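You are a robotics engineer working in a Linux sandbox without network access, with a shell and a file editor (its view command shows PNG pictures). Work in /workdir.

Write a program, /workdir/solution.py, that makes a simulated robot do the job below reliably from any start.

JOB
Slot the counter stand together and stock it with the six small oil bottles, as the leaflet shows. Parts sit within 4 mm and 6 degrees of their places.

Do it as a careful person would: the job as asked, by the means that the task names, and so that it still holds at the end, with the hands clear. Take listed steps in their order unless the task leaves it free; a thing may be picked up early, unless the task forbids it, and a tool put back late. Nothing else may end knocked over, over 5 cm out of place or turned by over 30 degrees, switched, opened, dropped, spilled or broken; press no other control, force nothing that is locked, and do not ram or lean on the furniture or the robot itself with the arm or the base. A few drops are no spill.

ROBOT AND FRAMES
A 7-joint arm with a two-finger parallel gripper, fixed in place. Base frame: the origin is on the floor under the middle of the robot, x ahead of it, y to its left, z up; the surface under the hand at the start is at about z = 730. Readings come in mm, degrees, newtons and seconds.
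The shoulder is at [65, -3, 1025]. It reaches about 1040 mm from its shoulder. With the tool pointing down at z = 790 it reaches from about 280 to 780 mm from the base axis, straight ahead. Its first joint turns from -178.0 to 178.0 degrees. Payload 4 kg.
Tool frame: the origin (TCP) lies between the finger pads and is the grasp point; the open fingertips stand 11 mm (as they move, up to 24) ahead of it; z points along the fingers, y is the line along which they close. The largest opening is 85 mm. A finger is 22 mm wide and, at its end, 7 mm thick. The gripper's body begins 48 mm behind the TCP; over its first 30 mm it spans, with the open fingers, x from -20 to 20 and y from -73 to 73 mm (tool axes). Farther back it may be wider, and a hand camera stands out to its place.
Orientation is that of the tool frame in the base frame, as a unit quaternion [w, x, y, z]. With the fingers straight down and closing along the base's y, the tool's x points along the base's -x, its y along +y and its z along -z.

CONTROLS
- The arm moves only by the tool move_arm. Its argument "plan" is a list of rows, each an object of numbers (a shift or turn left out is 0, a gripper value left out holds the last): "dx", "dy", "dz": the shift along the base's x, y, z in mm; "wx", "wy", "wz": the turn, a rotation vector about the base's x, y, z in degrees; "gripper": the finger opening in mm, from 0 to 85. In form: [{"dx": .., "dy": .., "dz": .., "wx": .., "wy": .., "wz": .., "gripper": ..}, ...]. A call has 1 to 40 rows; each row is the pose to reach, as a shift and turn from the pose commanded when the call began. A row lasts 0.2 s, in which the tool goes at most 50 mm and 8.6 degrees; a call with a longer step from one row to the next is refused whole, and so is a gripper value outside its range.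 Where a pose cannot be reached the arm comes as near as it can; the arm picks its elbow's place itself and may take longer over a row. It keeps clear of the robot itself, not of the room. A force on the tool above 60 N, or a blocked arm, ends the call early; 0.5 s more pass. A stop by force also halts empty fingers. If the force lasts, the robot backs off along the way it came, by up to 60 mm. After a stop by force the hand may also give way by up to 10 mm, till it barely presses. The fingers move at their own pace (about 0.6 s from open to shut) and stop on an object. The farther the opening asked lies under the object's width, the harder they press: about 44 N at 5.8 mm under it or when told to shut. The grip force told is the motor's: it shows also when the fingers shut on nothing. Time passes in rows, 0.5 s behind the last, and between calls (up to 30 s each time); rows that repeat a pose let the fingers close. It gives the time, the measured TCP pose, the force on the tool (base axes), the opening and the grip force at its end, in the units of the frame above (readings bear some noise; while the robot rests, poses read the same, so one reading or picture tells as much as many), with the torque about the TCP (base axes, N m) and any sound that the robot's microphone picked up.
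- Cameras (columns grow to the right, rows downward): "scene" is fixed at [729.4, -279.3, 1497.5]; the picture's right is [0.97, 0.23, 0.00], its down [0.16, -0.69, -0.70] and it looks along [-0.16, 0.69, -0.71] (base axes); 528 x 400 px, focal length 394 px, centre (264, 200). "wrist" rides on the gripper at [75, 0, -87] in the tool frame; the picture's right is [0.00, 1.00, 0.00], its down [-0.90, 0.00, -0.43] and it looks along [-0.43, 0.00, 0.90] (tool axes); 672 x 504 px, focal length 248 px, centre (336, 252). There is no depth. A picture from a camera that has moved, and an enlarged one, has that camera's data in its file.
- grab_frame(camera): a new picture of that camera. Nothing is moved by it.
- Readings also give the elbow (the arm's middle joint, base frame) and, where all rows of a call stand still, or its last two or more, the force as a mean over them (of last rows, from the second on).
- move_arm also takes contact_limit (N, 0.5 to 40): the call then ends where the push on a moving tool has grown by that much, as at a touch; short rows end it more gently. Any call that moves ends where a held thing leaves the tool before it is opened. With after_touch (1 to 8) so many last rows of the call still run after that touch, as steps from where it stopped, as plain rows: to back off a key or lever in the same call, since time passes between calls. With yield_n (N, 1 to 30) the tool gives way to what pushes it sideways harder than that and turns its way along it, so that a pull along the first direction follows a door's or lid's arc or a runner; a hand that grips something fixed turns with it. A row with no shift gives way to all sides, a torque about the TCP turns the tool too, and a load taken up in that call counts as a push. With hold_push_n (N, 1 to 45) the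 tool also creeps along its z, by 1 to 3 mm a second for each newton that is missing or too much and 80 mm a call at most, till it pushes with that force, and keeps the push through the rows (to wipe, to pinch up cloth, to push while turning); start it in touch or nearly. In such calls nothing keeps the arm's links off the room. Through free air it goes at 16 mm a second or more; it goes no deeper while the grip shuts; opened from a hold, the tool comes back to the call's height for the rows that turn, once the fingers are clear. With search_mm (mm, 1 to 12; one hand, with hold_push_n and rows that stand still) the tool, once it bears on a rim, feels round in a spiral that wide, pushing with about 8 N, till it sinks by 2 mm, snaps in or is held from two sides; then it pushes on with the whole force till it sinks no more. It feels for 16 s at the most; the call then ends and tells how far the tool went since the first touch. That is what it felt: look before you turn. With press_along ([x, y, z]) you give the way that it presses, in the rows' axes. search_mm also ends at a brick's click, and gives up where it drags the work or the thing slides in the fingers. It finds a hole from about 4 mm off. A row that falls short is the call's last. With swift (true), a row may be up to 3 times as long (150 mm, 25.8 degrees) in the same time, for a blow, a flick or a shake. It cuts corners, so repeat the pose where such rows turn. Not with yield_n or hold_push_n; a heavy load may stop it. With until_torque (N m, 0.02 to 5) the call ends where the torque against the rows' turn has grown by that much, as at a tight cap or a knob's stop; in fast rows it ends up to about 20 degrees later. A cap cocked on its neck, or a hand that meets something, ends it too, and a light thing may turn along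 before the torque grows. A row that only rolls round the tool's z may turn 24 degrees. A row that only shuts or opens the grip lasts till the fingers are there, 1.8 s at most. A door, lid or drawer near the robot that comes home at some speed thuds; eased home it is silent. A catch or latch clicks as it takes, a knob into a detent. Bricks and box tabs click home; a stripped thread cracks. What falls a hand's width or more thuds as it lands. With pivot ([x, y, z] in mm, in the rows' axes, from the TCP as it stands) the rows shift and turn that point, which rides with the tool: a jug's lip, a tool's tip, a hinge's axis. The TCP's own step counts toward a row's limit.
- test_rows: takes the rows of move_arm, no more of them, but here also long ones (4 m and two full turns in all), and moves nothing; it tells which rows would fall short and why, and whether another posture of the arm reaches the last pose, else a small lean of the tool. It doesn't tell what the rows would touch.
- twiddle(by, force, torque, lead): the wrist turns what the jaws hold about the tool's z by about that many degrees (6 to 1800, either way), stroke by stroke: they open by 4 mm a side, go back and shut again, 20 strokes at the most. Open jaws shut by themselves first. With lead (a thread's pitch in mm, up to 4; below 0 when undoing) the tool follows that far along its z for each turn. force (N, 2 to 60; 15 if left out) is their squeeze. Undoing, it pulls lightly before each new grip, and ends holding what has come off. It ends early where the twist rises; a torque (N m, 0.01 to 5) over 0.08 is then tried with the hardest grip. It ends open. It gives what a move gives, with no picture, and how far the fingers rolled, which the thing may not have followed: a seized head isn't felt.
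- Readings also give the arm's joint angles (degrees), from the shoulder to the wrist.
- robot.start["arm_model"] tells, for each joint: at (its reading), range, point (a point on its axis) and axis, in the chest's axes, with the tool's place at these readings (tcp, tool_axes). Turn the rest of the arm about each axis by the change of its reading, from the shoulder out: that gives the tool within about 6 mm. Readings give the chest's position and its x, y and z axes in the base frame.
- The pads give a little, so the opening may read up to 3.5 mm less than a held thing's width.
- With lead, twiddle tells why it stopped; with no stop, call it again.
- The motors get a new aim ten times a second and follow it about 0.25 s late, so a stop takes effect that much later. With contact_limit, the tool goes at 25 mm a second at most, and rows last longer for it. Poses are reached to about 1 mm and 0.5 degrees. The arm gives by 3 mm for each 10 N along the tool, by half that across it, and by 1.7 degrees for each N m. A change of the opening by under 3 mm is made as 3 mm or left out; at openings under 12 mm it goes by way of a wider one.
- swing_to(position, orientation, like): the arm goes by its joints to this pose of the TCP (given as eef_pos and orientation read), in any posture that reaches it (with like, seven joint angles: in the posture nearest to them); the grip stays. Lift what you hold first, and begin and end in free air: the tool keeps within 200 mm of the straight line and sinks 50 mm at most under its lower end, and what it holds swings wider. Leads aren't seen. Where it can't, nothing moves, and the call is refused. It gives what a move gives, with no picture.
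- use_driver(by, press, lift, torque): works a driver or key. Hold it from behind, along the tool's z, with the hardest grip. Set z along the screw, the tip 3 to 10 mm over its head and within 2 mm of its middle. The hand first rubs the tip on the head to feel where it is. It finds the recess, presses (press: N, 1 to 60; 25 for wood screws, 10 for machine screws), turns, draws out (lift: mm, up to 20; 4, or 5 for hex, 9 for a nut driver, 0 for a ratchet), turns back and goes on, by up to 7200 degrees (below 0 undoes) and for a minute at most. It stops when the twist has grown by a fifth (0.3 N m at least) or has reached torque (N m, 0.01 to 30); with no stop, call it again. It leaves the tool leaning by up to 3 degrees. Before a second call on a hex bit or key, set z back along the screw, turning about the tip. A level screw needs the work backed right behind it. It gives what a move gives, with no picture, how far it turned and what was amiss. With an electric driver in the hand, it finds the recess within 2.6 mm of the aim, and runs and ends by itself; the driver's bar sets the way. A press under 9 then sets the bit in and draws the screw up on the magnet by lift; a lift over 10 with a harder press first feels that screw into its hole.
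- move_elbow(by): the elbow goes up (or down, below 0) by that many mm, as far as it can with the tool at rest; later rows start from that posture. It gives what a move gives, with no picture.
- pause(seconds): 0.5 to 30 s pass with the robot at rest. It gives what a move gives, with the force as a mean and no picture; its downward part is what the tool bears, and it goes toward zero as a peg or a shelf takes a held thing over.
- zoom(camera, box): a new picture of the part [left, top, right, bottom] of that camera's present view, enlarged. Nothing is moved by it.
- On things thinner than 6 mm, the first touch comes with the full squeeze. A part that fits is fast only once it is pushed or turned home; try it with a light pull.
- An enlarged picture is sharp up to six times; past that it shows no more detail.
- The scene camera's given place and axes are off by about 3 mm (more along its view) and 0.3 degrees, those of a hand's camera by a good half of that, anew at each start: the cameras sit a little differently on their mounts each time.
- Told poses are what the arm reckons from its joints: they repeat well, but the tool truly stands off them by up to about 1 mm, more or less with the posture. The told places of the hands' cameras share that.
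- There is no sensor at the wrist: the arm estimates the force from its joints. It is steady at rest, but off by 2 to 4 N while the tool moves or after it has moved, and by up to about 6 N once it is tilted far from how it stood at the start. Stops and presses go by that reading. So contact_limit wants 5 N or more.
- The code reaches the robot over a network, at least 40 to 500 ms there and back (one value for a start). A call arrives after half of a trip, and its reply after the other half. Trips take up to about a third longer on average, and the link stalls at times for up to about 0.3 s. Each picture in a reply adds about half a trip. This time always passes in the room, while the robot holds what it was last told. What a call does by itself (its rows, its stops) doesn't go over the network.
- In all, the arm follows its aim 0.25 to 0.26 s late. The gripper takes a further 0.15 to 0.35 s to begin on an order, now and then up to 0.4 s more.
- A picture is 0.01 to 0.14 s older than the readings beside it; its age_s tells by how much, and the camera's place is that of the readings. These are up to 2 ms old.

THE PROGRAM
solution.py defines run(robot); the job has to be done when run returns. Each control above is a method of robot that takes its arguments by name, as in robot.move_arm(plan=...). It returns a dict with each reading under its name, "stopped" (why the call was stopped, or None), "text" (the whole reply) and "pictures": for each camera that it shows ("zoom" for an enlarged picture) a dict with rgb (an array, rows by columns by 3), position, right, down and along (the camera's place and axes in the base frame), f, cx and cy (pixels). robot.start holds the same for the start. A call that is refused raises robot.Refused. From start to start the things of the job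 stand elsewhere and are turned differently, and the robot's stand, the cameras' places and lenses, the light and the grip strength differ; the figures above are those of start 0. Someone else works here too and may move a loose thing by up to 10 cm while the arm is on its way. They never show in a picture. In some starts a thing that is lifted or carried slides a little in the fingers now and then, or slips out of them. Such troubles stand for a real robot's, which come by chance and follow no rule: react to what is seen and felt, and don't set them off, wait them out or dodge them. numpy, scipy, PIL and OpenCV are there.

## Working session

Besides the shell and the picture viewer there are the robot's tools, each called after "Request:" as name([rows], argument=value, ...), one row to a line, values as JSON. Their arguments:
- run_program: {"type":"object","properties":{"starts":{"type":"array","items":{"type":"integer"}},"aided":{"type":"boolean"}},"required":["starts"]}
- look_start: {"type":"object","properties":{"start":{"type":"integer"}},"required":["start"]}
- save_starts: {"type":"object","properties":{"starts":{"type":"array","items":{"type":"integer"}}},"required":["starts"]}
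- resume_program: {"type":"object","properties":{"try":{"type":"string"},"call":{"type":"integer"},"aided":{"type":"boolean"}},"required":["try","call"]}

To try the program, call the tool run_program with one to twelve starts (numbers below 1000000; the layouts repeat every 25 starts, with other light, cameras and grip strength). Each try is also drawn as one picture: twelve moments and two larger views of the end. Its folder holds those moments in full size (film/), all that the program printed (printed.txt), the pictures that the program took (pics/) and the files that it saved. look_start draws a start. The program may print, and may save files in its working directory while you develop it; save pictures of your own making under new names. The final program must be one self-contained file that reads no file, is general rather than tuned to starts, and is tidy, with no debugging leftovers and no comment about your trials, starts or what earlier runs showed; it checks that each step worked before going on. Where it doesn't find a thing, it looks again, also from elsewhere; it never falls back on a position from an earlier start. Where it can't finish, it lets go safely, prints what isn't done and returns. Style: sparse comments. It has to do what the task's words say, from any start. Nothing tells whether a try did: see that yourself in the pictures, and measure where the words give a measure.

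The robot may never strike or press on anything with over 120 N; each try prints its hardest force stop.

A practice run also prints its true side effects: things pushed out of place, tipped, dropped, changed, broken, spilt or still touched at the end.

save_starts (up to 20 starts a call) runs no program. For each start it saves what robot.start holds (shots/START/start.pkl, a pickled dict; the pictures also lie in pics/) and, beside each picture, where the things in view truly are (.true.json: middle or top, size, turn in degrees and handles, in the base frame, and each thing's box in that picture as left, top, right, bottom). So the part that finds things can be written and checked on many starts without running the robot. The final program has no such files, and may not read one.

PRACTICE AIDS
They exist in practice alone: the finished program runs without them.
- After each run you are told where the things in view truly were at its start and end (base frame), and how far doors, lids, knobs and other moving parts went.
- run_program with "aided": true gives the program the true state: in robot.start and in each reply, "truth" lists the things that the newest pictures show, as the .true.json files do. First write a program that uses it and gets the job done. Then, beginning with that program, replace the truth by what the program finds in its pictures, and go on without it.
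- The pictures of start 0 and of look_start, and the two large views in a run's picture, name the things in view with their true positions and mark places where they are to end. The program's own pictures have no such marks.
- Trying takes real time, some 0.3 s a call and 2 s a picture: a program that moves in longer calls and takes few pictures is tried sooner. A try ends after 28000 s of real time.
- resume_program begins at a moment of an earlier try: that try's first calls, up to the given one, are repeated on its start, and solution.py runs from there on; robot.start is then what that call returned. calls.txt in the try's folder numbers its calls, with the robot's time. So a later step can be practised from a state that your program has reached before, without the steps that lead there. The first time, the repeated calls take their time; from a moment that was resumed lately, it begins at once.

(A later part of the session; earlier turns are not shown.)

```bash
cd /workdir && for s in 26 27 28 35; do echo == $s; grep -v ' miss ' runs/032_start$s/log.txt | grep -E 'X LIES|X DROP|stage|TROUBLE|GIVE|set down|examined' | sed 's/  */ /g; s/\[ /[/g; s/ \]/]/g; s/array//' | cut -c1-135 | awk '!(/LIES/ && seen[$4 $5 $6 $7]++)' | head -42; done
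```

```text
== 26
[12|40] stage seat side panel 1
[15|57] X DROP side panel 6 6 [431.52 442.98 877.01]
[15|57] TROUBLE dropped ('side panel', ([431.52, 442.98, 877.01]))
[15|60] X LIES side panel [439.0, 453.0, 852.0] -36.0 7 in stand [-95. 13. 122.]
[28|102] examined side panel [1.21 0.38 1.21 0.33] [438.19 452.54 852.1] [-0.12 -0. 0.99] err [0.8 -0.4 0.] tilt 7
[31|111] stage seat side panel 2
[38|142] stage seat side panel 1
[41|159] X DROP side panel 3 6 [596.31 287.6 880.3]
[41|159] TROUBLE dropped ('side panel', ([596.31, 287.6 , 880.3]))
[53|201] stage seat side panel 2
[60|232] stage seat cross brace 1
[63|249] X DROP cross brace 12 20 [453.12 480.52 990.51]
[63|249] TROUBLE dropped ('cross brace', ([453.12, 480.52, 990.51]))
[63|252] X LIES cross brace [380.0, 494.0, 782.0] -10.0 101 in stand [-165. 10. 52.]
[76|294] examined cross brace [1.91 1.59 1.91 1.6 0.22 0.21] [379.14 492.6 782.17] [-0.41 0.89 -0.2] err [-0.5 -0.1 1.6] tilt 101
[79|303] stage end cross brace 2
[84|326] set down 0 [0.09 0.19 -0.6] [-3.1 2. 0.3]
[88|345] examined cross brace [1.46 1.33] [614.11 192.87 848.13] [-0.93 -0.37 -0.] err [-0.1 0.5 -0.7] tilt 90
[88|345] stage aside cross brace 3
[93|369] set down 0 [0.38 0.43 2.25] [-1. -1.8 1.1]
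[93|371] stage seat cross brace 4
[100|410] stage seat shelf 1
[103|427] X DROP shelf 4 9 [446.96 268.4 831.8]
[103|427] TROUBLE dropped ('shelf', ([446.96, 268.4 , 831.8]))
[103|430] X LIES yellow price rail [332.0, 589.0, 763.0] 43.0 8 in stand [-261. 57. 33.]
[116|472] examined yellow rail [0.98 0.87 0.98 0.85] [332.52 586.65 763.17] [-0.14 -0.1 0.98] err [1.2 2.1 0.2] tilt 8
[120|484] examined yellow rail [0.36 0.33 0.96 0.88] [332.32 586.72 763.12] [-0.15 -0.09 0.98] err [1.3 1.9 0.3] tilt 8
[124|496] examined yellow rail [0.62 0.47 0.97 0.87] [331.54 587.53 763.25] [-0.15 -0.01 0.99] err [1.4 0.8 -0.] tilt 8
[128|508] examined yellow rail [0.95 0.74 0.97 0.88] [332.33 586.59 762.98] [-0.15 -0.09 0.98] err [1.4 2. 0.4] tilt 8
[131|517] TROUBLE there is no way to hold the shelf None
[144|559] examined yellow rail [0.96 0.89 0.96 0.86] [332.29 586.55 762.82] [-0.15 -0.1 0.98] err [1.4 1.9 0.6] tilt 8
[148|571] examined yellow rail [0.56 0.54 0.63 0.62] [324.74 590.01 748.16] [0.15 -0.66 0.74] err [-2.4 -5.9 15.3] tilt 8
[152|583] examined yellow rail [0.95 0.73 0.96 0.87] [332.34 586.58 763.04] [-0.14 -0.09 0.98] err [1.4 2. 0.3] tilt 8
[155|592] TROUBLE there is no way to hold the shelf None
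[168|634] examined yellow rail [0.97 0.88 0.97 0.88] [332.57 586.57 762.93] [-0.15 -0.1 0.98] err [1.2 2.1 0.5] tilt 8
[172|646] examined yellow rail [0.56 0.54 0.9 0.88] [332.3 586.46 762.83] [-0.14 -0.09 0.99] err [1.5 2. 0.6] tilt 8
[176|658] examined yellow rail [0.96 0.74 0.96 0.87] [332.42 586.77 762.67] [-0.15 -0.1 0.98] err [1.2 1.9 0.7] tilt 8
[179|667] TROUBLE there is no way to hold the shelf None
[192|709] examined yellow rail [0.96 0.87 0.96 0.87] [332.29 586.59 762.9] [-0.14 -0.1 0.98] err [1.4 1.9 0.5] tilt 8
[196|721] examined yellow rail [0.63 0.47 0.95 0.87] [331.62 587.58 763.01] [-0.15 -0.01 0.99] err [1.2 0.8 0.2] tilt 8
[200|733] examined yellow rail [0.95 0.74 0.95 0.88] [331.69 587.55 763.37] [-0.15 -0.01 0.99] err [1.3 0.8 -0.2] tilt 8
[203|742] TROUBLE there is no way to hold the shelf None
== 27
[16|52] stage seat side panel 1
[19|69] X DROP side panel 7 8 [443.25 394.44 876.3]
[19|69] TROUBLE dropped ('side panel', ([443.25, 394.44, 876.3]))
[19|72] X LIES side panel [463.0, 409.0, 858.0] -54.0 12 in stand [-95. 24. 128.]
[32|114] examined side panel [1.17 0.34 1.17 0.39 -0.03 -0.11] [462.36 408.03 858.06] [-0.21 -0. 0.98] err [1.1 0.4 0.2] tilt 12
[35|123] stage seat side panel 2
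[42|154] stage seat side panel 1
[45|171] X DROP side panel 6 8 [566.54 223.49 876.7]
[45|171] TROUBLE dropped ('side panel', ([566.54, 223.49, 876.7]))
[58|216] examined side panel [1.15 0.41 1.15 0.41] [564.62 221.85 853.61] [-0. -0. 1.] err [1. 0.7 0.4] tilt 0
[62|228] examined sign board [0.03 -0.04 -0.25 -0.32 -0.24 -0.25] [274.6 49.32 810.07] [0.35 -0.9 -0.27] err [354.4 181.5 2.8] tilt 0
[66|240] examined sign board [1. 0.94 0.95 1. 0.01 0.14] [664.5 108.4 770.21] [0. 0. 1.] err [-2.2 -0.2 -1.2] tilt 0
[70|252] examined sign board [0.01 -0.03 0.2 0.36 0.5 0.31] [1150.23 -74.62 881.8] [-0.65 0.75 0.11] err [-317.7 -424.3 -19.4] tilt 0
[74|264] examined sign board [0.98 0.93 0.93 0.55] [664.84 108.38 770.15] [0. -0. 1.] err [2. 0.4 -1.1] tilt 0
[78|276] examined sign board [1. 0.95 0.67 0.67 0.33 0.3] [664.76 108.55 770.21] [-0. -0. 1.] err [1.9 0.2 -1.2] tilt 0
[81|285] stage seat side panel 2
[88|316] stage seat cross brace 1
[91|333] X DROP cross brace 13 14 [528.48 338.89 964.99]
[91|333] TROUBLE dropped ('cross brace', ([528.48, 338.89, 964.99]))
[104|378] examined cross brace [-0.03 -0.01 0.16 0.19] [535.12 953.96 881.34] [0.67 0.27 -0.69] err [411.5 -102.4 448.4] tilt 5
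[108|390] examined cross brace [0.53 0.51 0.3 0.27] [517.23 329.05 832.2] [0.08 0.99 0.07] err [0.5 -14.4 15.8] tilt 5
[112|402] examined cross brace [0.35 0.29 -0.1 -0.11] [739.94 679.02 956.58] [0.01 -0.47 -0.88] err [-110.6 -273.4 301.6] tilt 5
[116|414] examined cross brace [0.08 0.07 1.07 0.98] [529.47 338.65 818.84] [-0.08 0.03 1.] err [-0.8 1.2 0.1] tilt 5
[119|423] stage lodged cross brace 2
[127|486] stage seat shelf 1
[130|503] X DROP shelf 13 27 [457.76 196.72 881.3]
[130|503] TROUBLE dropped ('shelf', ([457.76, 196.72, 881.3]))
[130|506] X LIES bottle shelf [452.0, 215.0, 756.0] 48.0 12 in stand [57. -96. 26.]
[143|548] examined shelf [1.69 1.77 1.77 1.7 -0.12 -0.02] [450.72 213.04 755.75] [0.21 -0.05 0.98] err [2.3 0.4 -0.2] tilt 12
[150|590] TROUBLE there is no way to hold the shelf None
[163|632] examined shelf [1.76 1.67 1.76 1.67 -0.02 -0.04] [450.69 212.91 756.] [-0.21 0.05 0.98] err [-1. -0.5 -0.2] tilt 12
[166|641] TROUBLE there is no way to hold the shelf None
[179|683] examined shelf [1.69 1.75 1.75 1.69 0.02 0.05] [450.8 213.13 755.92] [0.21 -0.05 0.98] err [0.8 0.4 -0.1] tilt 12
[182|692] TROUBLE there is no way to hold the shelf None
[195|734] examined shelf [1.75 1.68 1.68 1.75 0.08 0.04] [450.72 213.06 755.67] [-0.21 0.05 0.98] err [-0.9 -0.4 0.2] tilt 12
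[198|743] TROUBLE there is no way to hold the shelf None
[211|785] examined shelf [1.74 1.64 1.74 1.64 -0.06 0.07] [450.74 212.96 756.14] [-0.21 0.05 0.98] err [-0.9 -0.5 -0.3] tilt 12
[214|794] TROUBLE there is no way to hold the shelf None
[214|794] X GIVE UP shelf
== 28
[16|52] stage seat side panel 1
[19|69] X DROP side panel 7 8 [432.52 320.53 876.3]
[19|69] TROUBLE dropped ('side panel', ([432.52, 320.53, 876.3]))
[19|72] X LIES side panel [440.0, 333.0, 852.0] -31.0 7 in stand [-95. 15. 122.]
[32|114] examined side panel [1.26 0.49 1.26 0.5] [438.54 331.31 852.] [-0.13 -0. 0.99] err [2.2 -0.4 0.3] tilt 7
[35|123] stage seat side panel 2
[42|154] stage seat side panel 1
[45|171] X DROP side panel 6 8 [601.45 202.24 876.71]
[45|171] TROUBLE dropped ('side panel', ([601.45, 202.24, 876.71]))
[58|216] examined side panel [1.38 0.48 1.38 0.49] [600.26 200.49 853.47] [-0. -0. 1.] err [2.2 -0.6 0.5] tilt 0
[61|225] stage seat side panel 2
[68|256] stage seat cross brace 1
[71|273] X DROP cross brace 11 20 [411.37 358.44 989.51]
[71|273] TROUBLE dropped ('cross brace', ([411.37, 358.44, 989.51]))
[71|276] X LIES cross brace [416.0, 368.0, 807.0] 6.0 33 in stand [-133. 33. 77.]
[84|318] examined cross brace [1.08 1. 0.49 0.48] [414.26 366.18 807.06] [-0.54 0. 0.84] err [-1.6 -1.6 -1.1] tilt 33
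[87|327] stage aside cross brace 2
[92|351] set down 0 [0.47 0.55 0.84] [-0.4 -2.2 -0.7]
[92|353] stage seat cross brace 3
[101|409] stage seat shelf 1
[104|426] X DROP shelf 11 11 [487.96 230.16 877.7]
[104|426] TROUBLE dropped ('shelf', ([487.96, 230.16, 877.7]))
[104|429] X LIES bottle shelf [488.0, 228.0, 790.0] -31.0 48 in stand [1. -49. 60.]
[117|471] examined shelf [1.55 1.62 1.58 1.49 0.42 0.48] [487.84 227.65 792.56] [0. -0.66 -0.75] err [0. 2. 1.7] tilt 48
[120|480] TROUBLE there is no way to hold the shelf None
[133|522] examined shelf [1.62 1.46 1.47 1.62 0.43 0.49] [487.69 227.77 792.35] [0.01 -0.66 -0.75] err [-0.2 1.8 1.5] tilt 48
[136|531] TROUBLE there is no way to hold the shelf None
[149|573] examined shelf [1.61 1.45 1.61 1.45 0.31 0.47] [487.81 227.6 792.57] [-0.01 0.66 -0.75] err [-0. -2. 1.6] tilt 48
[152|582] TROUBLE there is no way to hold the shelf None
[165|624] examined shelf [1.42 1.47 1.42 1.48 0.52 0.53] [486.24 226.02 791.] [0.01 -0.75 0.66] err [0.5 2.5 1.3] tilt 48
[168|633] TROUBLE there is no way to hold the shelf None
[181|675] examined shelf [1.45 1.65 1.64 1.51 0.27 0.47] [487.48 227.82 793.11] [-0. 0.66 -0.75] err [0.4 -2.4 2.1] tilt 48
[184|684] TROUBLE there is no way to hold the shelf None
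[184|684] X GIVE UP shelf
== 35
[16|51] stage seat side panel 1
[19|68] X DROP side panel 4 6 [402.29 381.88 880.79]
[19|68] TROUBLE dropped ('side panel', ([402.29, 381.88, 880.79]))
[32|113] examined side panel [1.32 0.54 0.94 0.59] [400.86 381.49 854.1] [-0. 0. 1.] err [-0.3 -0.4 -0.1] tilt 0
[35|122] stage seat side panel 2
[42|153] stage seat side panel 1
[45|170] X DROP side panel 2 6 [605.15 191.96 880.7]
[45|170] TROUBLE dropped ('side panel', ([605.15, 191.96, 880.7]))
[58|215] examined side panel [1.86 0.56 1.86 0.54 0.17 0.2] [516.67 244.76 754.58] [-0. -1. 0.] err [-0.5 0.6 -0.7] tilt 90
[61|224] stage aside side panel 2
[66|246] set down 0 [0.68 -0.33 -0.15] [-0.1 -1.7 0.8]
[66|248] stage seat side panel 3
[73|279] stage seat cross brace 1
[76|296] X DROP cross brace 5 20 [330.16 450.53 905.6]
[76|296] TROUBLE dropped ('cross brace', ([330.16, 450.53, 905.6]))
[76|299] X LIES cross brace [339.0, 422.0, 756.0] 50.0 90 in stand [-189. -8. 26.]
[89|341] examined cross brace [1.78 1.49 1.78 1.48 0.12 0.1] [338.73 422.23 756.88] [-0. 1. -0.] err [-0. -0.9 0.4] tilt 90
[92|350] stage end cross brace 2
[97|372] set down 0 [-0.27 0.17 0.09] [-0.5 -4.6 1.2]
[101|391] examined cross brace [1.6 1.42 1.1 0.9] [307.72 423.1 848.] [0.93 -0.37 -0.] err [-0.1 -0.3 -0.1] tilt 90
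[101|391] stage aside cross brace 3
[104|407] TROUBLE the cross brace was not gripped None
[117|449] examined cross brace [0. -0.] [964.17 -271.48 891.21] [0.01 -0.98 0.22] err [-699.8 -110.9 -642.4] tilt 90
[121|461] examined cross brace [0.3 0.29 1.21 1.23] [304.8 425.86 858.11] [0.93 -0.37 -0.] err [-11. -0.2 -0.1] tilt 90
[125|473] examined yellow rail [0.56 0.44 0.65 0.93 0.08 0.04] [299.28 478.71 756.26] [0. 0.01 1.] err [0.7 0.3 -0.3] tilt 0
[129|485] examined yellow rail [0.96 0.86 0.81 0.76 -0.01 0.05] [299.08 478.86 756.36] [0. 0. 1.] err [-0.7 -0.5 -0.4] tilt 0
[133|497] examined yellow rail [0.95 0.87 0.82 0.95 0.03 0.01] [299.05 478.84 756.76] [0. -0. 1.] err [-0.7 -0.5 -0.8] tilt 0
[137|509] examined yellow rail [0.93 0.85 0.81 0.72 0.02 0.07] [299.21 478.79 756.42] [0. -0. 1.] err [-0.7 -0.4 -0.4] tilt 0
[140|518] stage aside cross brace 4
[145|542] set down 0 [-0.38 1.66 33.8] [-1.6 -3. 1.1]
[145|545] set down 1 [-0.99 0.84 33.3] [-0.3 -0.2 -0.5]
[145|548] set down -1 [1.13 0.87 33.3] [2.2 -1. 0.3]
[145|551] set down 2 [-1.3 0.33 33.4] [-1.3 -3.8 0.5]
[145|554] set down -2 [1.44 1.48 33.1] [0.2 -2.1 0.]
[145|557] set down 3.5 [-2.87 -0.89 32.8] [1.7 -2.3 -1.1]
[145|560] set down -3.5 [3. 1.7 32.7] [0.6 -1.5 1.3]
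[145|561] TROUBLE the cross brace could not be set down ('cross brace', ([248.77, 402.93, 785.57]))
[147|570] set down 0 [-0.14 0.15 2.36] [1.9 -3.5 1.1]
[147|574] X LIES cross brace [308.0, 424.0, 848.0] -41.0 91 in stand [-213. -26. 118.]
[160|616] examined cross brace [0.51 0.51 -0.14 -0.09 0.39 0.41] [317.4 416.49 828.14] [0.88 0.47 0.03] err [23.2 -1.2 -0.6] tilt 91
[164|628] examined cross brace [0.01 -0.] [961.61 -243.81 888.27] [-0.06 0.97 0.23] err [664.8 148.2 -641.] tilt 91
[168|640] examined cross brace [0.23 0.22 1.37 1.37] [301.47 430.32 869.78] [-0.93 0.38 -0.01] err [23.6 0.2 0.5] tilt 91
```

```bash
cd /workdir; ls dev; wc -l dev/*.py; cat dev/build.py
```

```text
a_geom.py
b_shapes.py
base.py
build.py
c_vision.py
d_arm.py
e_plan.py
exp.py
f_site.py
g_job.py
hd.py
lg.sh
lib.py
mont.py
p_A.py
p_B.py
p_brace.py
p_drop.py
p_mon.py
p_sing.py
p_three.py
p_x1.py
p_x2.py
t_cal.py
t_cal2.py
t_col.py
t_det.py
t_fit.py
t_plan.py
t_tumble.py
tr.py
util.py
vw.py
x_motion0.py
z_dbg.py
    65 dev/a_geom.py
   253 dev/b_shapes.py
    60 dev/base.py
    11 dev/build.py
   336 dev/c_vision.py
   183 dev/d_arm.py
   165 dev/e_plan.py
    16 dev/exp.py
   341 dev/f_site.py
   471 dev/g_job.py
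     9 dev/hd.py
    26 dev/lib.py
    11 dev/mont.py
     1 dev/p_A.py
     1 dev/p_B.py
    55 dev/p_brace.py
    51 dev/p_drop.py
    77 dev/p_mon.py
    16 dev/p_sing.py
    13 dev/p_three.py
    32 dev/p_x1.py
    38 dev/p_x2.py
    26 dev/t_cal.py
    20 dev/t_cal2.py
    42 dev/t_col.py
    10 dev/t_det.py
    23 dev/t_fit.py
    28 dev/t_plan.py
    38 dev/t_tumble.py
    20 dev/tr.py
    21 dev/util.py
    12 dev/vw.py
    38 dev/x_motion0.py
    78 dev/z_dbg.py
  2587 total
import sys,re
D='/workdir/dev/'
s=''.join(open(D+n).read() for n in ('a_geom.py','b_shapes.py','c_vision.py','d_arm.py','e_plan.py','f_site.py','g_job.py'))
if len(sys.argv)>1 and sys.argv[1]=='final':
    s=''.join(l for l in s.splitlines(True) if not l.rstrip().endswith('#dbg'))
else:
    s+=open(D+'z_dbg.py').read()
    for p in sys.argv[1:]: s+='\n\n'+open(D+p).read()
s=re.sub(r'\n{4,}','\n\n\n',s)
open('/workdir/solution.py','w').write(s)
compile(s,'solution.py','exec'); print(len(s.splitlines()),'lines')
```

```bash
cd /workdir; cat dev/a_geom.py dev/b_shapes.py
```

```text
"""Slot the counter stand together and stock it, as its leaflet shows.

Parts are found by colour, placed by fitting their outlines to wrist pictures,
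measured again in the fingers, and set in with a guarded descent.
Poses are 4x4 matrices in mm. A part's frame has its origin at the middle of
its underside, x along its length and y across the faces that are gripped.
"""
import collections
import functools
import itertools

import cv2
import numpy as np
from scipy import ndimage
from scipy.optimize import least_squares
from scipy.spatial.transform import Rotation

inv = np.linalg.inv
norm = np.linalg.norm


def frame(x=0., y=0., z=0., yaw=0., pitch=0.):
    T = np.eye(4)
    T[:3, :3] = Rotation.from_euler('ZY', [yaw, pitch], degrees=True).as_matrix()
    T[:3, 3] = x, y, z
    return T


def twist(v):
    """Pose from a shift in mm and a rotation vector in degrees."""
    T = np.eye(4)
    T[:3, :3] = cv2.Rodrigues(np.radians(np.array(v[3:], float)))[0]
    T[:3, 3] = v[:3]
    return T


def untwist(T):
    return np.r_[T[:3, 3], Rotation.from_matrix(T[:3, :3]).as_rotvec(degrees=True)]


def apply(T, points):
    return np.asarray(points, float) @ T[:3, :3].T + T[:3, 3]


def shifted(T, x=0., y=0., z=0.):
    T = T.copy()
    T[:3, 3] += x, y, z
    return T


def yaw_of(T):
    return np.degrees(np.arctan2(T[1, 0], T[0, 0]))


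def wrap(angle):
    return (angle + 180.) % 360. - 180.


FINGERS_DOWN = np.diag([1., -1., -1., 1.])


def tool_at(x, y, z, side, lean=0.):
    """Fingers down with the camera toward the bearing `side`; with lean they point that way too."""
    return frame(x, y, z, side, -lean) @ FINGERS_DOWN


# ---------------------------------------------------------------- shapes

def edge(a, b, n1, n2, step=3.):
    """Samples along an edge: point, direction and the normals of the two faces."""
    a, b = np.array(a, float), np.array(b, float)
    length = norm(b - a)
    if length < 3.5:
        return []
    n = max(1, int((length - 2) / step))
    return [(a + (b - a) * (1 + (length - 2) * (i + .5) / n) / length, (b - a) / length, n1, n2)
            for i in range(n)]


def prism(profile, axis, low, high):
    """Edges of a counter-clockwise outline drawn out along the axis (1: y, 2: z)."""
    def lift(p, c):
        return np.insert(np.array(p, float), axis, c)
    pts = np.array(profile, float)
    runs = np.roll(pts, -1, 0) - pts
    normals = runs[:, ::-1] * (1, -1) / norm(runs, axis=1)[:, None]
    out = []
    for i, p in enumerate(pts):
        side = lift(normals[i], 0)
        for c, way in ((low, -1), (high, 1)):
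            out += edge(lift(p, c), lift(p + runs[i], c), side, lift((0, 0), way))
        out += edge(lift(p, low), lift(p, high), lift(normals[i - 1], 0), side, (high - low) / 7)
    return out


def circle(x, radius, z, n, outward=1, up=1):
    out = []
    for a in np.arange(n) * 2 * np.pi / n:
        r = np.array([np.cos(a), np.sin(a), 0.])
        out.append((r * radius + (x, 0, z), np.array([-r[1], r[0], 0.]), r * outward, np.array([0., 0., up])))
    return out


def rectangle(x0, x1, y0, y1):
    return [(x0, y0), (x1, y0), (x1, y1), (x0, y1)]


def corners(box):
    return np.array(list(itertools.product(*np.reshape(box, (3, 2)))), float)


def grid(xs, ys, zs):
    return list(itertools.product(xs, ys, zs))


def ring(radius, z, n):
    return [sample[0] for sample in circle(0, radius, z, n)]


def along_rim(profile, axis, level, depth):
    """Points that lie `depth` inside an outline (outside, if below 0), at a level on the axis."""
    outline, out = np.array(profile, np.float32), []
    for a, b in zip(outline, np.roll(outline, -1, 0)):
        n = round(norm(b - a) / 14)
        for t in (np.arange(n) + .5) / max(n, 1):
            p = a + (b - a) * t + (b - a)[::-1] * (-1, 1) / norm(b - a) * depth
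            if cv2.pointPolygonTest(outline, tuple(map(float, p)), True) / depth > .9:
                out.append(np.insert(p, axis, level))
    return out


def wire(boxes, step=9.):
    """Points along the edges of boxes."""
    out = []
    for box in boxes:
        for a, b in itertools.combinations(corners(box), 2):
            if np.count_nonzero(a != b) == 1:
                out.append(np.linspace(a, b, int(norm(b - a) / step) + 2))
    return np.vstack(out)


COLOURS = ('brown', 'red', 'blue', 'green', 'yellow', 'black', 'white')


class Shape:
    """Edges to fit, boxes (x0, x1, y0, y1, z0, z1) that fill the body, and points on and off its colour.

    `inside` and `outside` suit the part as it stands, seen from above; `on` and `off` suit any pose.
    """

    def __init__(self, name, colour, edges, boxes, inside=(), outside=(), on=(), off=()):
        self.name, self.colour = name, COLOURS.index(colour)
        self.points, self.tangents, self.n1, self.n2 = (np.array(c, float) for c in zip(*edges))
        self.colours = np.full(len(self.points), self.colour)
        self.boxes = np.array(boxes, float)
        self.wire, self.core = wire(self.boxes), wire(self.boxes + (1.5, -1.5) * 3)
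        self.inside, self.outside, self.on, self.off = (np.array(p, float) for p in (inside, outside, on, off))
        self.low, self.high = self.boxes[:, 0::2].min(0), self.boxes[:, 1::2].max(0)
        self.middle = (self.low + self.high) / 2
        size = self.high - self.low
        self.radii = np.sqrt(size @ size - size ** 2) / 2
        self.rounds = []

    @staticmethod
    def joined(members):
        """One shape from (shape, pose) pairs that lie square to each other."""
        edges, boxes = [], []
        for shape, T in members:
            edges += zip(apply(T, shape.points), *(v @ T[:3, :3].T for v in (shape.tangents, shape.n1, shape.n2)))
            for box in shape.boxes:
                c = apply(T, corners(box))
                boxes.append(np.c_[c.min(0), c.max(0)].ravel())
        whole = Shape('stand', 'brown', edges, boxes)
        whole.colours = np.concatenate([shape.colours for shape, _ in members])
        return whole


SPAN, BOARD_END = 95., 113.
FOOT_HEIGHT, TAB, CAP = 20., 12., 11.8
POCKETS = (-57., 0., 57.)


def make_foot():
    edges = prism(rectangle(-125, 125, -95, 95), 2, 0, FOOT_HEIGHT)
    edges = [e for e in edges if e[0][2] > 1]
    for x in (-SPAN, SPAN):
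        slot = rectangle(x - 5.1, x + 5.1, -45.6, 45.6)[::-1]
        edges += [e for e in prism(slot, 2, 0, FOOT_HEIGHT) if e[0][2] > FOOT_HEIGHT - 1]
    return Shape('foot', 'brown', edges, [(-125, 125, -95, 95, 0, FOOT_HEIGHT)],
                 grid((0, -60, 60, -118, 118), (0, -88, 88), (20,)),
                 grid((-135, 135), (-80, 0, 80), (20,)) + grid((-110, -40, 40, 110), (-105, 105), (20,)))


def make_panel():
    def fork(x, top):
        return [(x + 11, top - 1.5), (x + 9.5, top), (x + 5.1, top), (x + 3.6, top - 1.5), (x + 3.6, top - 14),
                (x - 3.6, top - 14), (x - 3.6, top - 1.5), (x - 5.1, top), (x - 9.5, top), (x - 11, top - 1.5)]
    outline = ([(-89, TAB), (-45, TAB), (-45, 1.5), (-43.5, 0), (43.5, 0), (45, 1.5), (45, TAB), (89, TAB)]
               + fork(78, 207) + [(67, 74), (44.1, 74), (42.6, 72.5), (42.6, 47), (35.4, 47), (35.4, 72.5),
                                  (33.9, 74), (11, 74)] + fork(0, 112) + [(-11, 32), (-67, 32)] + fork(-78, 70))
    blocks = [(-45, 45, 0, TAB), (-89, 89, TAB, 32), (-89, -67, 32, 70), (-11, 11, 32, 112),
              (11, 67, 32, 74), (67, 89, 32, 207)]
    return Shape('side panel', 'red', prism(outline, 1, -4.5, 4.5),
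                 [(x0, x1, -4.5, 4.5, z0, z1) for x0, x1, z0, z1 in blocks],
                 grid((25,), (0,), (65,)) + grid((-82, -40, 0, 40, 82), (0,), (22,)) + grid((-78,), (0,), (52,))
                 + grid((0,), (0,), (60, 92)) + grid((55,), (0,), (65,)) + grid((78,), (0,), (70, 110, 150, 188)),
                 grid((-100,), (0,), (20, 65)) + grid((102,), (0,), (150, 205)) + grid((-78,), (-14, 14), (72,))
                 + grid((0,), (-14, 14), (114,)) + grid((78,), (-16, 16), (209,)),
                 along_rim(outline, 1, 0, 4), along_rim(outline, 1, 0, -7))


def make_board(name, colour, height, notch):
    outline = [(-BOARD_END, 0)]
    for x in (-SPAN, SPAN):
        outline += [(x - 6.6, 0), (x - 5.1, 1.5), (x - 5.1, notch), (x + 5.1, notch), (x + 5.1, 1.5), (x + 6.6, 0)]
    outline += [(BOARD_END, 0), (BOARD_END, height - 3), (BOARD_END - 3, height),
                (3 - BOARD_END, height), (-BOARD_END, height - 3)]
    return Shape(name, colour, prism(outline, 1, -3, 3), [(-BOARD_END, BOARD_END, -3, 3, 0, height)],
                 grid((0, -36, 36, -72, 72, -108, 108), (0,), (height - 3, height - 12)),
                 grid((-122, 122), (0,), (height, height - 10)) + grid((-90, 0, 90), (-14, 14), (height + 4,)),
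                 along_rim(outline, 1, 0, 3), along_rim(outline, 1, 0, -5))


def make_shelf():
    outline = rectangle(-105, 105, -27, 27)
    edges = prism(outline, 2, 6, 12)
    for x in POCKETS:
        edges += circle(x, 20.5, 12, 36, outward=-1)
    return Shape('shelf', 'white', edges, [(-105, 105, -27, 27, 6, 12), (-90, 90, -27, 27, 0, 6)],
                 grid((28, -28, -99, 99), (0, -21, 21), (12,)),
                 grid((-113, 113), (-15, 15), (12,)) + grid((-90, -30, 30, 90), (-35, 35), (12,)),
                 along_rim(outline, 2, 9, 3), along_rim(outline, 2, 9, -7))


def make_bottle(name, colour):
    edges = circle(0, CAP, 115.7, 48) + circle(0, 19.2, 38, 48, up=0) + circle(0, 19.2, 74, 48, up=0)
    boxes = [(-a, a, -b, b, 0, 90) for a, b in ((18, 6), (13.4, 13.4), (6, 18))]
    boxes += [(-a, a, -b, b, 90, 115.5) for a, b in ((11, 4), (8.2, 8.2), (4, 11))]
    shape = Shape(name, colour, edges, boxes, [(0, 0, 114), (0, 0, 106), (0, 0, 56)] + ring(8, 116, 6),
                  ring(27, 116, 10), ring(8, 106, 6) + ring(8, 112, 6) + ring(14, 44, 6) + ring(14, 68, 6),
                  ring(20, 111, 8) + ring(6, 125, 4) + ring(28, 56, 8))
    shape.rounds = [(CAP, 102, 115), (19.2, 39, 73)]
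    return shape


FOOT, PANEL, SHELF = make_foot(), make_panel(), make_shelf()
BRACE = make_board('cross brace', 'blue', 36, 18)
GREEN_RAIL = make_board('green rail', 'green', 28, 12)
YELLOW_RAIL = make_board('yellow rail', 'yellow', 28, 12)
SIGN = make_board('sign board', 'black', 55, 12)
BOARDS = (BRACE, SIGN, GREEN_RAIL, YELLOW_RAIL)
GREEN_BOTTLE = make_bottle('green bottle', 'green')
YELLOW_BOTTLE = make_bottle('yellow bottle', 'yellow')
RACK = Shape('rack', 'white', prism(rectangle(-50, 50, -60, 60), 2, 0, 12),
             [(-50, 50, -60, 60, 0, 12), (-41, -29, -60, 60, 12, 24), (29, 41, -60, 60, 12, 24)])


def fingertip(width):
    """How far the fingertips stand ahead of the TCP."""
    return np.sqrt(57. ** 2 - (width / 2 - 6) ** 2) - 32.8


class Body:
    """The hand at one opening, as boxes in the tool frame: all of it, or what its camera can see."""
    colour = None

    def __init__(self, width, whole):
        tip, h = fingertip(width), width / 2
        finger = [(11, h, h + 7.5, tip - 38, tip), (11, h + 7, h + 14, tip - 40, tip - 6),
                  (20, max(h - 16, min(h, 6)), h + 15, -70, tip - 37), (14, h + 14, h + 24, tip - 58, tip - 39),
                  (14, h + 20, h + 32, tip - 62, tip - 45), (12, 20, h / 2 + 48, -70, tip - 55),
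                  (12, 20, max(64, h + 31), -95, tip - 68)]
        boxes = [(-x, x, *sorted((side * y0, side * y1)), z0, z1) for x, y0, y1, z0, z1 in finger for side in (1, -1)]
        boxes.append((-20, 20, -20, 20, -78, -48))
        if whole:
            boxes += [(-a, a, -b, b, -300, -78) for a, b in ((45, 20), (35, 35), (20, 45))]
            boxes += [(-68, -38, -19, 19, -112, -72), (56, 97, -19, 19, -122, -76), (40, 86, -47, 47, -205, -138)]
        else:
            boxes.append((-68, 38, -38, 38, -112, -74))
        self.boxes = np.array(boxes, float)
        self.wire = wire(self.boxes)


@functools.lru_cache(None)
def body(width, whole=True):
    return Body(width, whole)


class Thing:
    def __init__(self, shape, pose):
        self.shape, self.pose = shape, pose

    def points(self):
        return apply(self.pose, self.shape.wire)

    def middle(self):
        return apply(self.pose, self.shape.middle)

    def overlaps(self, other):
        return box_distance(apply(inv(other.pose) @ self.pose, self.shape.core), other.shape.boxes) < -.5


def box_distance(points, boxes):
    beyond = np.maximum(boxes[:, 0::2] - points[:, None], points[:, None] - boxes[:, 1::2])
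    return (norm(np.maximum(beyond, 0), axis=2) + np.minimum(beyond.max(2), 0)).min()


def gap(a, a_pose, b, b_pose, enough=30.):
    """The least distance between two bodies, up to `enough`."""
    least, T = enough, inv(b_pose) @ a_pose
    for one, other, pose in ((a, b, T), (b, a, inv(T))):
        p = apply(pose, one.wire)
        low, high = other.boxes[:, 0::2].min(0), other.boxes[:, 1::2].max(0)
        p = p[np.all((p > low - least) & (p < high + least), axis=1)]
        if len(p):
            least = min(least, box_distance(p, other.boxes))
    return least
```

```bash
cd /workdir; cat dev/c_vision.py
```

```text
# ---------------------------------------------------------------- pictures

def tints(rgb):
    """Log ratios of red to green and green to blue, and log brightness."""
    v = np.log(rgb + 8.)
    return np.stack([v[..., 0] - v[..., 1], v[..., 1] - v[..., 2], v.mean(-1)], -1)


def table_tint(rgb):
    t = tints(np.asarray(rgb, np.float32)[::4, ::4]).reshape(-1, 3)
    wood = (t[:, 0] > -.05) & (t[:, 0] < .3) & (t[:, 1] > .13) & (t[:, 1] < .6) & (t[:, 2] > 4.3)
    return np.median(t[wood] if wood.sum() > 200 else t, axis=0)


def likeness(rgb, colour, wood):
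    """How well pixels match a colour (0 to 1), judged against the table's wood."""
    def ramp(v, zero, one):
        return np.clip((v - zero) / (one - zero), 0, 1)
    rg, gb, light = np.moveaxis(tints(rgb) - wood.astype(np.float32), -1, 0)
    name = COLOURS[colour]
    if name == 'red':
        return ramp(rg, .18, .32) * ramp(gb, .12, .0)
    if name == 'blue':
        return ramp(gb, -.24, -.34) * ramp(rg, -.04, -.12)
    if name == 'green':
        return ramp(rg, -.1, -.2) * ramp(gb, -.2, -.08)
    if name == 'yellow':
        return ramp(gb, .1, .28) * ramp(rg, -.08, 0) * ramp(rg, .35, .25)
    if name == 'white':
        return ramp(gb, -.08, -.14) * ramp(light, -.6, -.3) * ramp(rg, .03, -.03) * ramp(rg, -.24, -.16)
    if name == 'black':
        return ramp(light, -.35, -.6) * ramp(rg, .05, -.01) * ramp(rg, -.24, -.16) * ramp(gb, .02, -.08)
    return ramp(light, -.1, -.3) * ramp(gb, .06, -.01) * ramp(rg, -.09, -.03) * ramp(rg, .3, .2)


class View:
    """One picture with the pose of its camera (x right, y down, z along)."""

    def __init__(self, picture, wood):
        u, _, vt = np.linalg.svd(np.array([picture[k] for k in ('right', 'down', 'along')], float).T)
        self.told = np.eye(4)
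        self.told[:3, :3], self.told[:3, 3] = u @ vt, picture['position']
        self.pose = self.told
        self.f, self.centre = picture['f'], np.array([picture['cx'], picture['cy']]) - .5
        self.rgb = np.asarray(picture['rgb'], np.float32)
        self.wood = wood
        self.hand = []

    def project(self, points, pose=None):
        pose = self.pose if pose is None else pose
        q = (np.asarray(points, float) - pose[:3, 3]) @ pose[:3, :3]
        return q[..., :2] / np.maximum(q[..., 2:], 1.) * self.f + self.centre

    def shows(self, pixels, margin=0):
        h, w = self.rgb.shape[:2]
        return np.all((pixels >= margin) & (pixels <= (w - 1 - margin, h - 1 - margin)), axis=-1)

    def free_sight(self, things, colour):
        """How far each pixel sees past known things; not at all where one of this colour shows."""
        patches = []
        for thing in things:
            for box in thing.shape.boxes:
                points = apply(thing.pose, corners(box))
                near = norm(points - self.pose[:3, 3], axis=1).min() * (thing.shape.colour != colour)
                patches.append((near, self.project(points).clip(-9999, 9999).round().astype(np.int32)))
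        depth = np.full(self.rgb.shape[:2], 9999, np.float32)
        for near, outline in sorted(patches, key=lambda patch: -patch[0]):
            cv2.fillConvexPoly(depth, cv2.convexHull(outline), float(near))
        return cv2.erode(depth, np.ones((3, 3), np.uint8))


def hidden(points, eye, pose, boxes, grow):
    """Which points the boxes of a body at `pose` hide from the eye."""
    T = inv(pose)
    p = apply(T, points)[:, None]
    d = apply(T, eye) - p
    d[np.abs(d) < 1e-9] = 1e-9
    a, b = (boxes[:, 0::2] - grow - p) / d, (boxes[:, 1::2] + grow - p) / d
    enter, leave = np.minimum(a, b).max(2), np.maximum(a, b).min(2)
    return ((enter < leave) & (leave > 0) & (enter < 1)).any(1)


def limbs(shape, eye):
    """The edges along which the round stretches of a shape meet the eye."""
    out = []
    for radius, low, high in shape.rounds:
        if norm(eye[:2]) > 1.3 * radius:
            for way in (1, -1):
                a = np.arctan2(eye[1], eye[0]) + way * np.arccos(radius / norm(eye[:2]))
                n = np.array([np.cos(a), np.sin(a), 0.])
                ahead = .3 * way * np.array([n[1], -n[0], 0.])
                out += edge(n * radius + (0, 0, low), n * radius + (0, 0, high), n + ahead, n - ahead, 2.)
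    return out


class Edges:
    """The edges of a shape that a view should show, with the peaks of contrast found across each."""

    def __init__(self, view, shape, pose, reach, others=()):
        self.view = view
        eye = apply(inv(pose), view.pose[:3, 3])
        points, tangents, n1, n2, colours = shape.points, shape.tangents, shape.n1, shape.n2, shape.colours
        extra = limbs(shape, eye)
        if extra:
            points, tangents, n1, n2 = (np.vstack([a, b]) for a, b in zip((points, tangents, n1, n2), zip(*extra)))
            colours = np.full(len(points), shape.colour)
        distance = norm(eye - points, axis=1)
        f1, f2 = ((n * (eye - points)).sum(1) / distance for n in (n1, n2))
        world = apply(pose, points)
        pixels = view.project(world)
        keep = (np.maximum(f1, f2) > .03) & view.shows(pixels, 4)
        keep[keep] = ~hidden(points[keep], eye, np.eye(4), shape.boxes, -1.3)
        for thing in [*view.hand, *others]:
            keep[keep] = ~hidden(world[keep], view.pose[:3, 3], thing.pose, thing.shape.boxes, .3)
        self.points, self.pixels, self.scale = points[keep], pixels[keep], view.f / distance[keep]
        self.count = len(self.points)
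        if not self.count:
            return
        along = view.project(apply(pose, self.points + tangents[keep] * .1)) - self.pixels
        along /= norm(along, axis=1)[:, None] + 1e-9
        self.normals = along[:, ::-1] * (1, -1)
        front = np.where((f1 > f2)[:, None], n2, n1) + .01 * (n1 + n2)
        outward = view.project(apply(pose, self.points + front[keep] * .1)) - self.pixels
        self.normals *= np.where((outward * self.normals).sum(1) < 0, -1, 1)[:, None]
        self.outline = np.minimum(f1, f2)[keep] < 0
        half = int(min(200, reach * self.scale.max() + 8))
        lines = self.pixels[:, None] + np.arange(-half, half + 1)[:, None] * self.normals[:, None]
        rgb = 0
        for t in (-2, -1, 0, 1, 2):
            at = (lines + t * along[:, None]).astype(np.float32)
            rgb += cv2.remap(view.rgb, at[..., 0], at[..., 1], cv2.INTER_LINEAR, borderMode=cv2.BORDER_REPLICATE) / 5
        slope = norm(ndimage.gaussian_filter1d(rgb, 1.1, axis=1, order=1), axis=2) * view.shows(lines)
        own = np.zeros_like(slope)
        for colour in np.unique(colours[keep]):
            rows = colours[keep] == colour
            own[rows] = likeness(rgb[rows], colour, view.wood)
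        within, beyond = np.maximum(np.roll(own, 2, axis=1), np.roll(own, 4, axis=1)), np.roll(own, -3, axis=1)
        within = np.where(self.outline[:, None], within * (1 - .4 * beyond), np.maximum(within, beyond))
        before, after = np.roll(slope, 1, axis=1), np.roll(slope, -1, axis=1)
        merit = slope ** 2 / (slope ** 2 + (1 + .025 * rgb.mean(2)) ** 2) * (.25 + .75 * within)
        merit *= (slope > before) & (slope >= after)
        merit[:, [0, 1, 2, 3, -3, -2, -1]] = 0
        place = np.arange(-half, half + 1) + .5 * (before - after) / np.minimum(before - 2 * slope + after, -1e-6)
        best = np.argsort(-merit, axis=1)[:, :8]
        self.peaks, self.merit = (np.take_along_axis(a, best, 1) for a in (place.clip(-half, half), merit))

    def offsets(self, pose, camera=None):
        """How far each sample moves across its edge, in pixels."""
        return ((self.view.project(apply(pose, self.points), camera) - self.pixels) * self.normals).sum(1)

    def match(self, pose, gate):
        """The likeliest contrast peak within `gate` mm of each sample: its offset and merit."""
        away = self.peaks - self.offsets(pose)[:, None]
        fitting = self.merit * np.clip(1 - (away / np.maximum(gate * self.scale, 1.8)[:, None]) ** 2, 0, 1)
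        best = np.arange(self.count), fitting.argmax(1)
        return self.peaks[best], self.merit[best] * (fitting[best] > 0)


def settle(J, peaks, merit, widths, x, prior):
    """Draw each row of x toward where samples that move by J @ x lie on contrast peaks; gives them best first."""
    rows = np.arange(len(J))
    for width in widths:
        away = peaks - (x @ J.T)[..., None]
        fitting = merit / (1 + (away / width[:, None]) ** 2) ** 2
        k = fitting.argmax(2)
        weight = np.take_along_axis(fitting, k[..., None], 2)[..., 0]
        score = weight.mean(1) - .01 * ((x + prior) ** 2).sum(1)
        weight = weight / width ** 2
        normal = np.einsum('mr,ri,rj->mij', weight, J, J, optimize=True) + 3 * np.eye(len(prior))
        x = np.linalg.solve(normal, ((weight * peaks[rows, k]) @ J - 3 * prior)[..., None])[..., 0]
        order = np.argsort(-score)[:max(20, len(x) * 2 // 3)]
        x, score = x[order], score[order]
    return x, score


def fit(views, shape, pose, spread, others=(), pivot=None, rivals=3):
    """Shift and turn a shape by up to `spread`, in its own axes or a pivot's, till its edges lie on those seen.

    Gives the pose and the share of the outline that the pictures bear out.
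    """
    spread = np.array(spread, float)
    free = np.flatnonzero(spread)
    centre = frame(*shape.middle) if pivot is None else pivot
    travel = spread * np.r_[1, 1, 1, np.radians(np.abs(shape.radii @ centre[:3, :3] ** 2))]

    def moved(x):
        v = np.zeros(6)
        v[free] = x * spread[free]
        return pose @ centre @ twist(v) @ inv(centre)

    def measure(x, reach):
        sets = [e for e in (Edges(view, shape, moved(x), reach, others) for view in views) if e.count]
        if sum(e.count for e in sets) < 20:
            return None
        steps = [moved(x + .01 * d) for d in np.eye(len(free))]
        J = np.vstack([np.stack([e.offsets(T) for T in steps], 1) / .01 for e in sets])
        return J, *(np.concatenate([getattr(e, name) for e in sets]) for name in ('peaks', 'merit', 'scale', 'outline'))

    def refine(x):
        for widths in ((1., .7, .5), (.4, .3, .3, .3)):
            found = measure(x, 2.5)
            if not found:
                return -1., x, 0.
            J, peaks, merit, scale, outline = found
            (step,), (score,) = settle(J, peaks, merit, [np.hypot(.7, w * scale) for w in widths], 0 * x[None], x)
            x = x + step
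        close = np.abs(peaks - (J @ step)[:, None]) < np.hypot(.9, .45 * scale)[:, None]
        return score, x, float((close & (merit > .35)).any(1)[outline].sum() / max(outline.sum(), 20))

    zero = np.zeros(len(free))
    found = measure(zero, norm(travel))
    if not found:
        return pose, 0.
    J, peaks, merit, scale, _ = (a[::1 + len(a) // 300] for a in found)
    starts = np.vstack([zero, np.random.default_rng(0).uniform(-1, 1, (80 * rivals, len(free)))])
    widths = [np.hypot(1., w * scale) for w in np.geomspace(max(1., travel.max() / 4), .5, 8)]
    distinct = []
    for x in settle(J, peaks, merit, widths, starts, zero)[0]:
        if len(distinct) < rivals and all(np.abs((x - other) * travel[free]).max() > 1 for other in distinct):
            distinct.append(x)
    _, x, support = max(map(refine, distinct), key=lambda result: result[0])
    return moved(x), support


class Search:
    """Finds a shape by its colour in a set of views, given the things that are known."""

    def __init__(self, views, shape, others):
        self.views, self.shape, self.others = views, shape, others
        self.like = [np.pad(cv2.GaussianBlur(likeness(v.rgb, shape.colour, v.wood), (0, 0), .8), 1) for v in views]
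        self.free = [np.pad(v.free_sight([*v.hand, *others], shape.colour), 1) for v in views]

    def seen(self, points):
        """For each point, the sum of its likeness over the views that show it, and their number."""
        total, looks = np.zeros(points.shape[:-1]), np.zeros(points.shape[:-1])
        for view, like, free in zip(self.views, self.like, self.free):
            k = (view.project(points) + 1.5).astype(int)
            k = k[..., 1].clip(0, like.shape[0] - 1), k[..., 0].clip(0, like.shape[1] - 1)
            shown = norm(points - view.pose[:3, 3], axis=-1) < free[k]
            total += like[k] * shown
            looks += shown
        return total, looks

    def score(self, inside, outside):
        (on, on_looks), (off, off_looks) = self.seen(inside), self.seen(outside)
        return (on / (on_looks + .15)).mean(-1) - (off.sum(-1) + .3) / (off_looks.sum(-1) + 1)

    def guesses(self, z, around, radius, count):
        """Poses, best first, at which the colours suit the shape if it stands at height z."""
        shape = self.shape
        inside, outside = shape.inside + (0, 0, z), shape.outside + (0, 0, z)
        anchor = inside[0] * (1, 1, 0)
        steps = np.arange(-radius, radius + 1, 6. if shape is FOOT else 3.)
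        spots = np.array(np.meshgrid(around[0] + steps, around[1] + steps, [0.])).reshape(3, -1).T
        total, looks = self.seen(spots + (0, 0, inside[0, 2]))
        spots = spots[total > .45 * np.maximum(looks, 1)]
        turn = 1 if shape.rounds else 360 if shape is PANEL else 180
        scored = []
        for yaw in np.arange(0, turn, 3.):
            R = frame(yaw=yaw)
            total, looks = self.seen(spots[:, None] + apply(R, inside[[len(inside) // 2, -1]] - anchor))
            at = spots[total.sum(1) >= .3 * looks.sum(1)]
            score = self.score(*(at[:, None] + apply(R, points - anchor) for points in (inside, outside)))
            scored.append(np.c_[score, at - apply(R, anchor), np.full(len(at), yaw)])
        scored = np.vstack(scored)
        scored = scored[scored[:, 0] > .15]
        out = []
        while len(scored) and len(out) < count:
            _, x, y, _, yaw = scored[scored[:, 0].argmax()]
            out.append(frame(x, y, z, yaw))
            apart = np.abs((scored[:, 4] - yaw + turn / 2) % turn - turn / 2)
            scored = scored[(norm(scored[:, 1:3] - (x, y), axis=1) > 18) | (apart > 12)]
        return out

    def weigh(self, guess, spread):
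        """The part as fitted near a guess, with a merit of up to 2 for its colours and edges."""
        shape = self.shape
        pose, support = fit(self.views, shape, guess, spread, self.others, rivals=2)
        on, off = (shape.on, shape.off) if spread[2] or guess[2, 2] < .99 else (shape.inside, shape.outside)
        return support + self.score(apply(pose, on), apply(pose, off)), Thing(shape, pose)


class Hull:
    """The share of views in which each cell of a space over the table has the colour of a shape."""

    def __init__(self, search, around, radius, step):
        self.shape, self.step = search.shape, step
        self.low = np.array([around[0] - radius, around[1] - radius, TABLE + 2 - step])
        cells = np.indices([int(length / step) for length in (2 * radius, 2 * radius, 260)])
        total, looks = search.seen(self.low + step * np.moveaxis(cells, 0, -1))
        self.share = total / (looks + .3)
        self.share[..., 0] = -1

    def score(self, turn, middle):
        """How well the shape fills the hull, for rotation matrices and places of its middle."""
        def at(points):
            p = (points - self.shape.middle) @ turn.swapaxes(-1, -2) + middle[..., None, :]
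            return ndimage.map_coordinates(self.share, np.moveaxis(p - self.low, -1, 0) / self.step,
                                           order=1, mode='nearest')
        return at(self.shape.on).mean(-1) - at(self.shape.off).clip(0).mean(-1)

    def climb(self, spot, n=500):
        """The best of many random poses around a spot, each improved by random steps."""
        rng = np.random.default_rng(0)
        rolls = np.where(rng.random(n) < .6, rng.choice((-90, 90), n), rng.uniform(-180, 180, n))
        turn = Rotation.from_euler('ZYX', np.c_[rng.uniform(-180, 180, n), rng.normal(0, 12, n), rolls], degrees=True)
        middle = spot + turn.apply(self.shape.middle - self.shape.on.mean(0)) + rng.normal(0, (10, 10, 5), (n, 3))
        turn = turn.as_matrix()
        score = self.score(turn, middle)
        for k, size in enumerate(np.geomspace(14, 1.5, 90)):
            steps = rng.normal(0, size, (n, 6)) * (rng.random((n, 6)) < .5)
            new_turn = turn @ Rotation.from_rotvec(steps[:, 3:] / self.shape.radii).as_matrix()
            new_middle = middle + np.einsum('nij,nj->ni', turn, steps[:, :3])
            new_score = self.score(new_turn, new_middle)
            better = new_score > score
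            turn[better], middle[better], score[better] = new_turn[better], new_middle[better], new_score[better]
            if k % 15 == 14:
                best = np.repeat(np.argsort(-score), 2)[:n]
                turn, middle, score = turn[best], middle[best], score[best]
        pose = frame(*middle[0])
        pose[:3, :3] = turn[0]
        return score[0], Thing(self.shape, pose @ frame(*-self.shape.middle))

    def guesses(self, count):
        """Places, best first, where the shape may lie in any pose."""
        blobs, n = ndimage.label(self.share > .55, np.ones((3, 3, 3)))
        sizes = np.bincount(blobs.ravel())[1:] * self.step ** 3
        labels = [k + 1 for k in np.argsort(-sizes)[:10] if sizes[k] > 1500]
        spots = [self.low + self.step * np.array(c) for c in ndimage.center_of_mass(blobs > 0, blobs, labels)]
        out = []
        for score, thing in sorted(map(self.climb, spots), key=lambda result: -result[0]):
            log('    hull', self.shape.name, round(score, 2), thing.middle(), off(self, self.shape, thing.pose))  #dbg
            if score > .25 and not any(map(thing.overlaps, out)):
                out.append(thing)
        return out[:count]
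```

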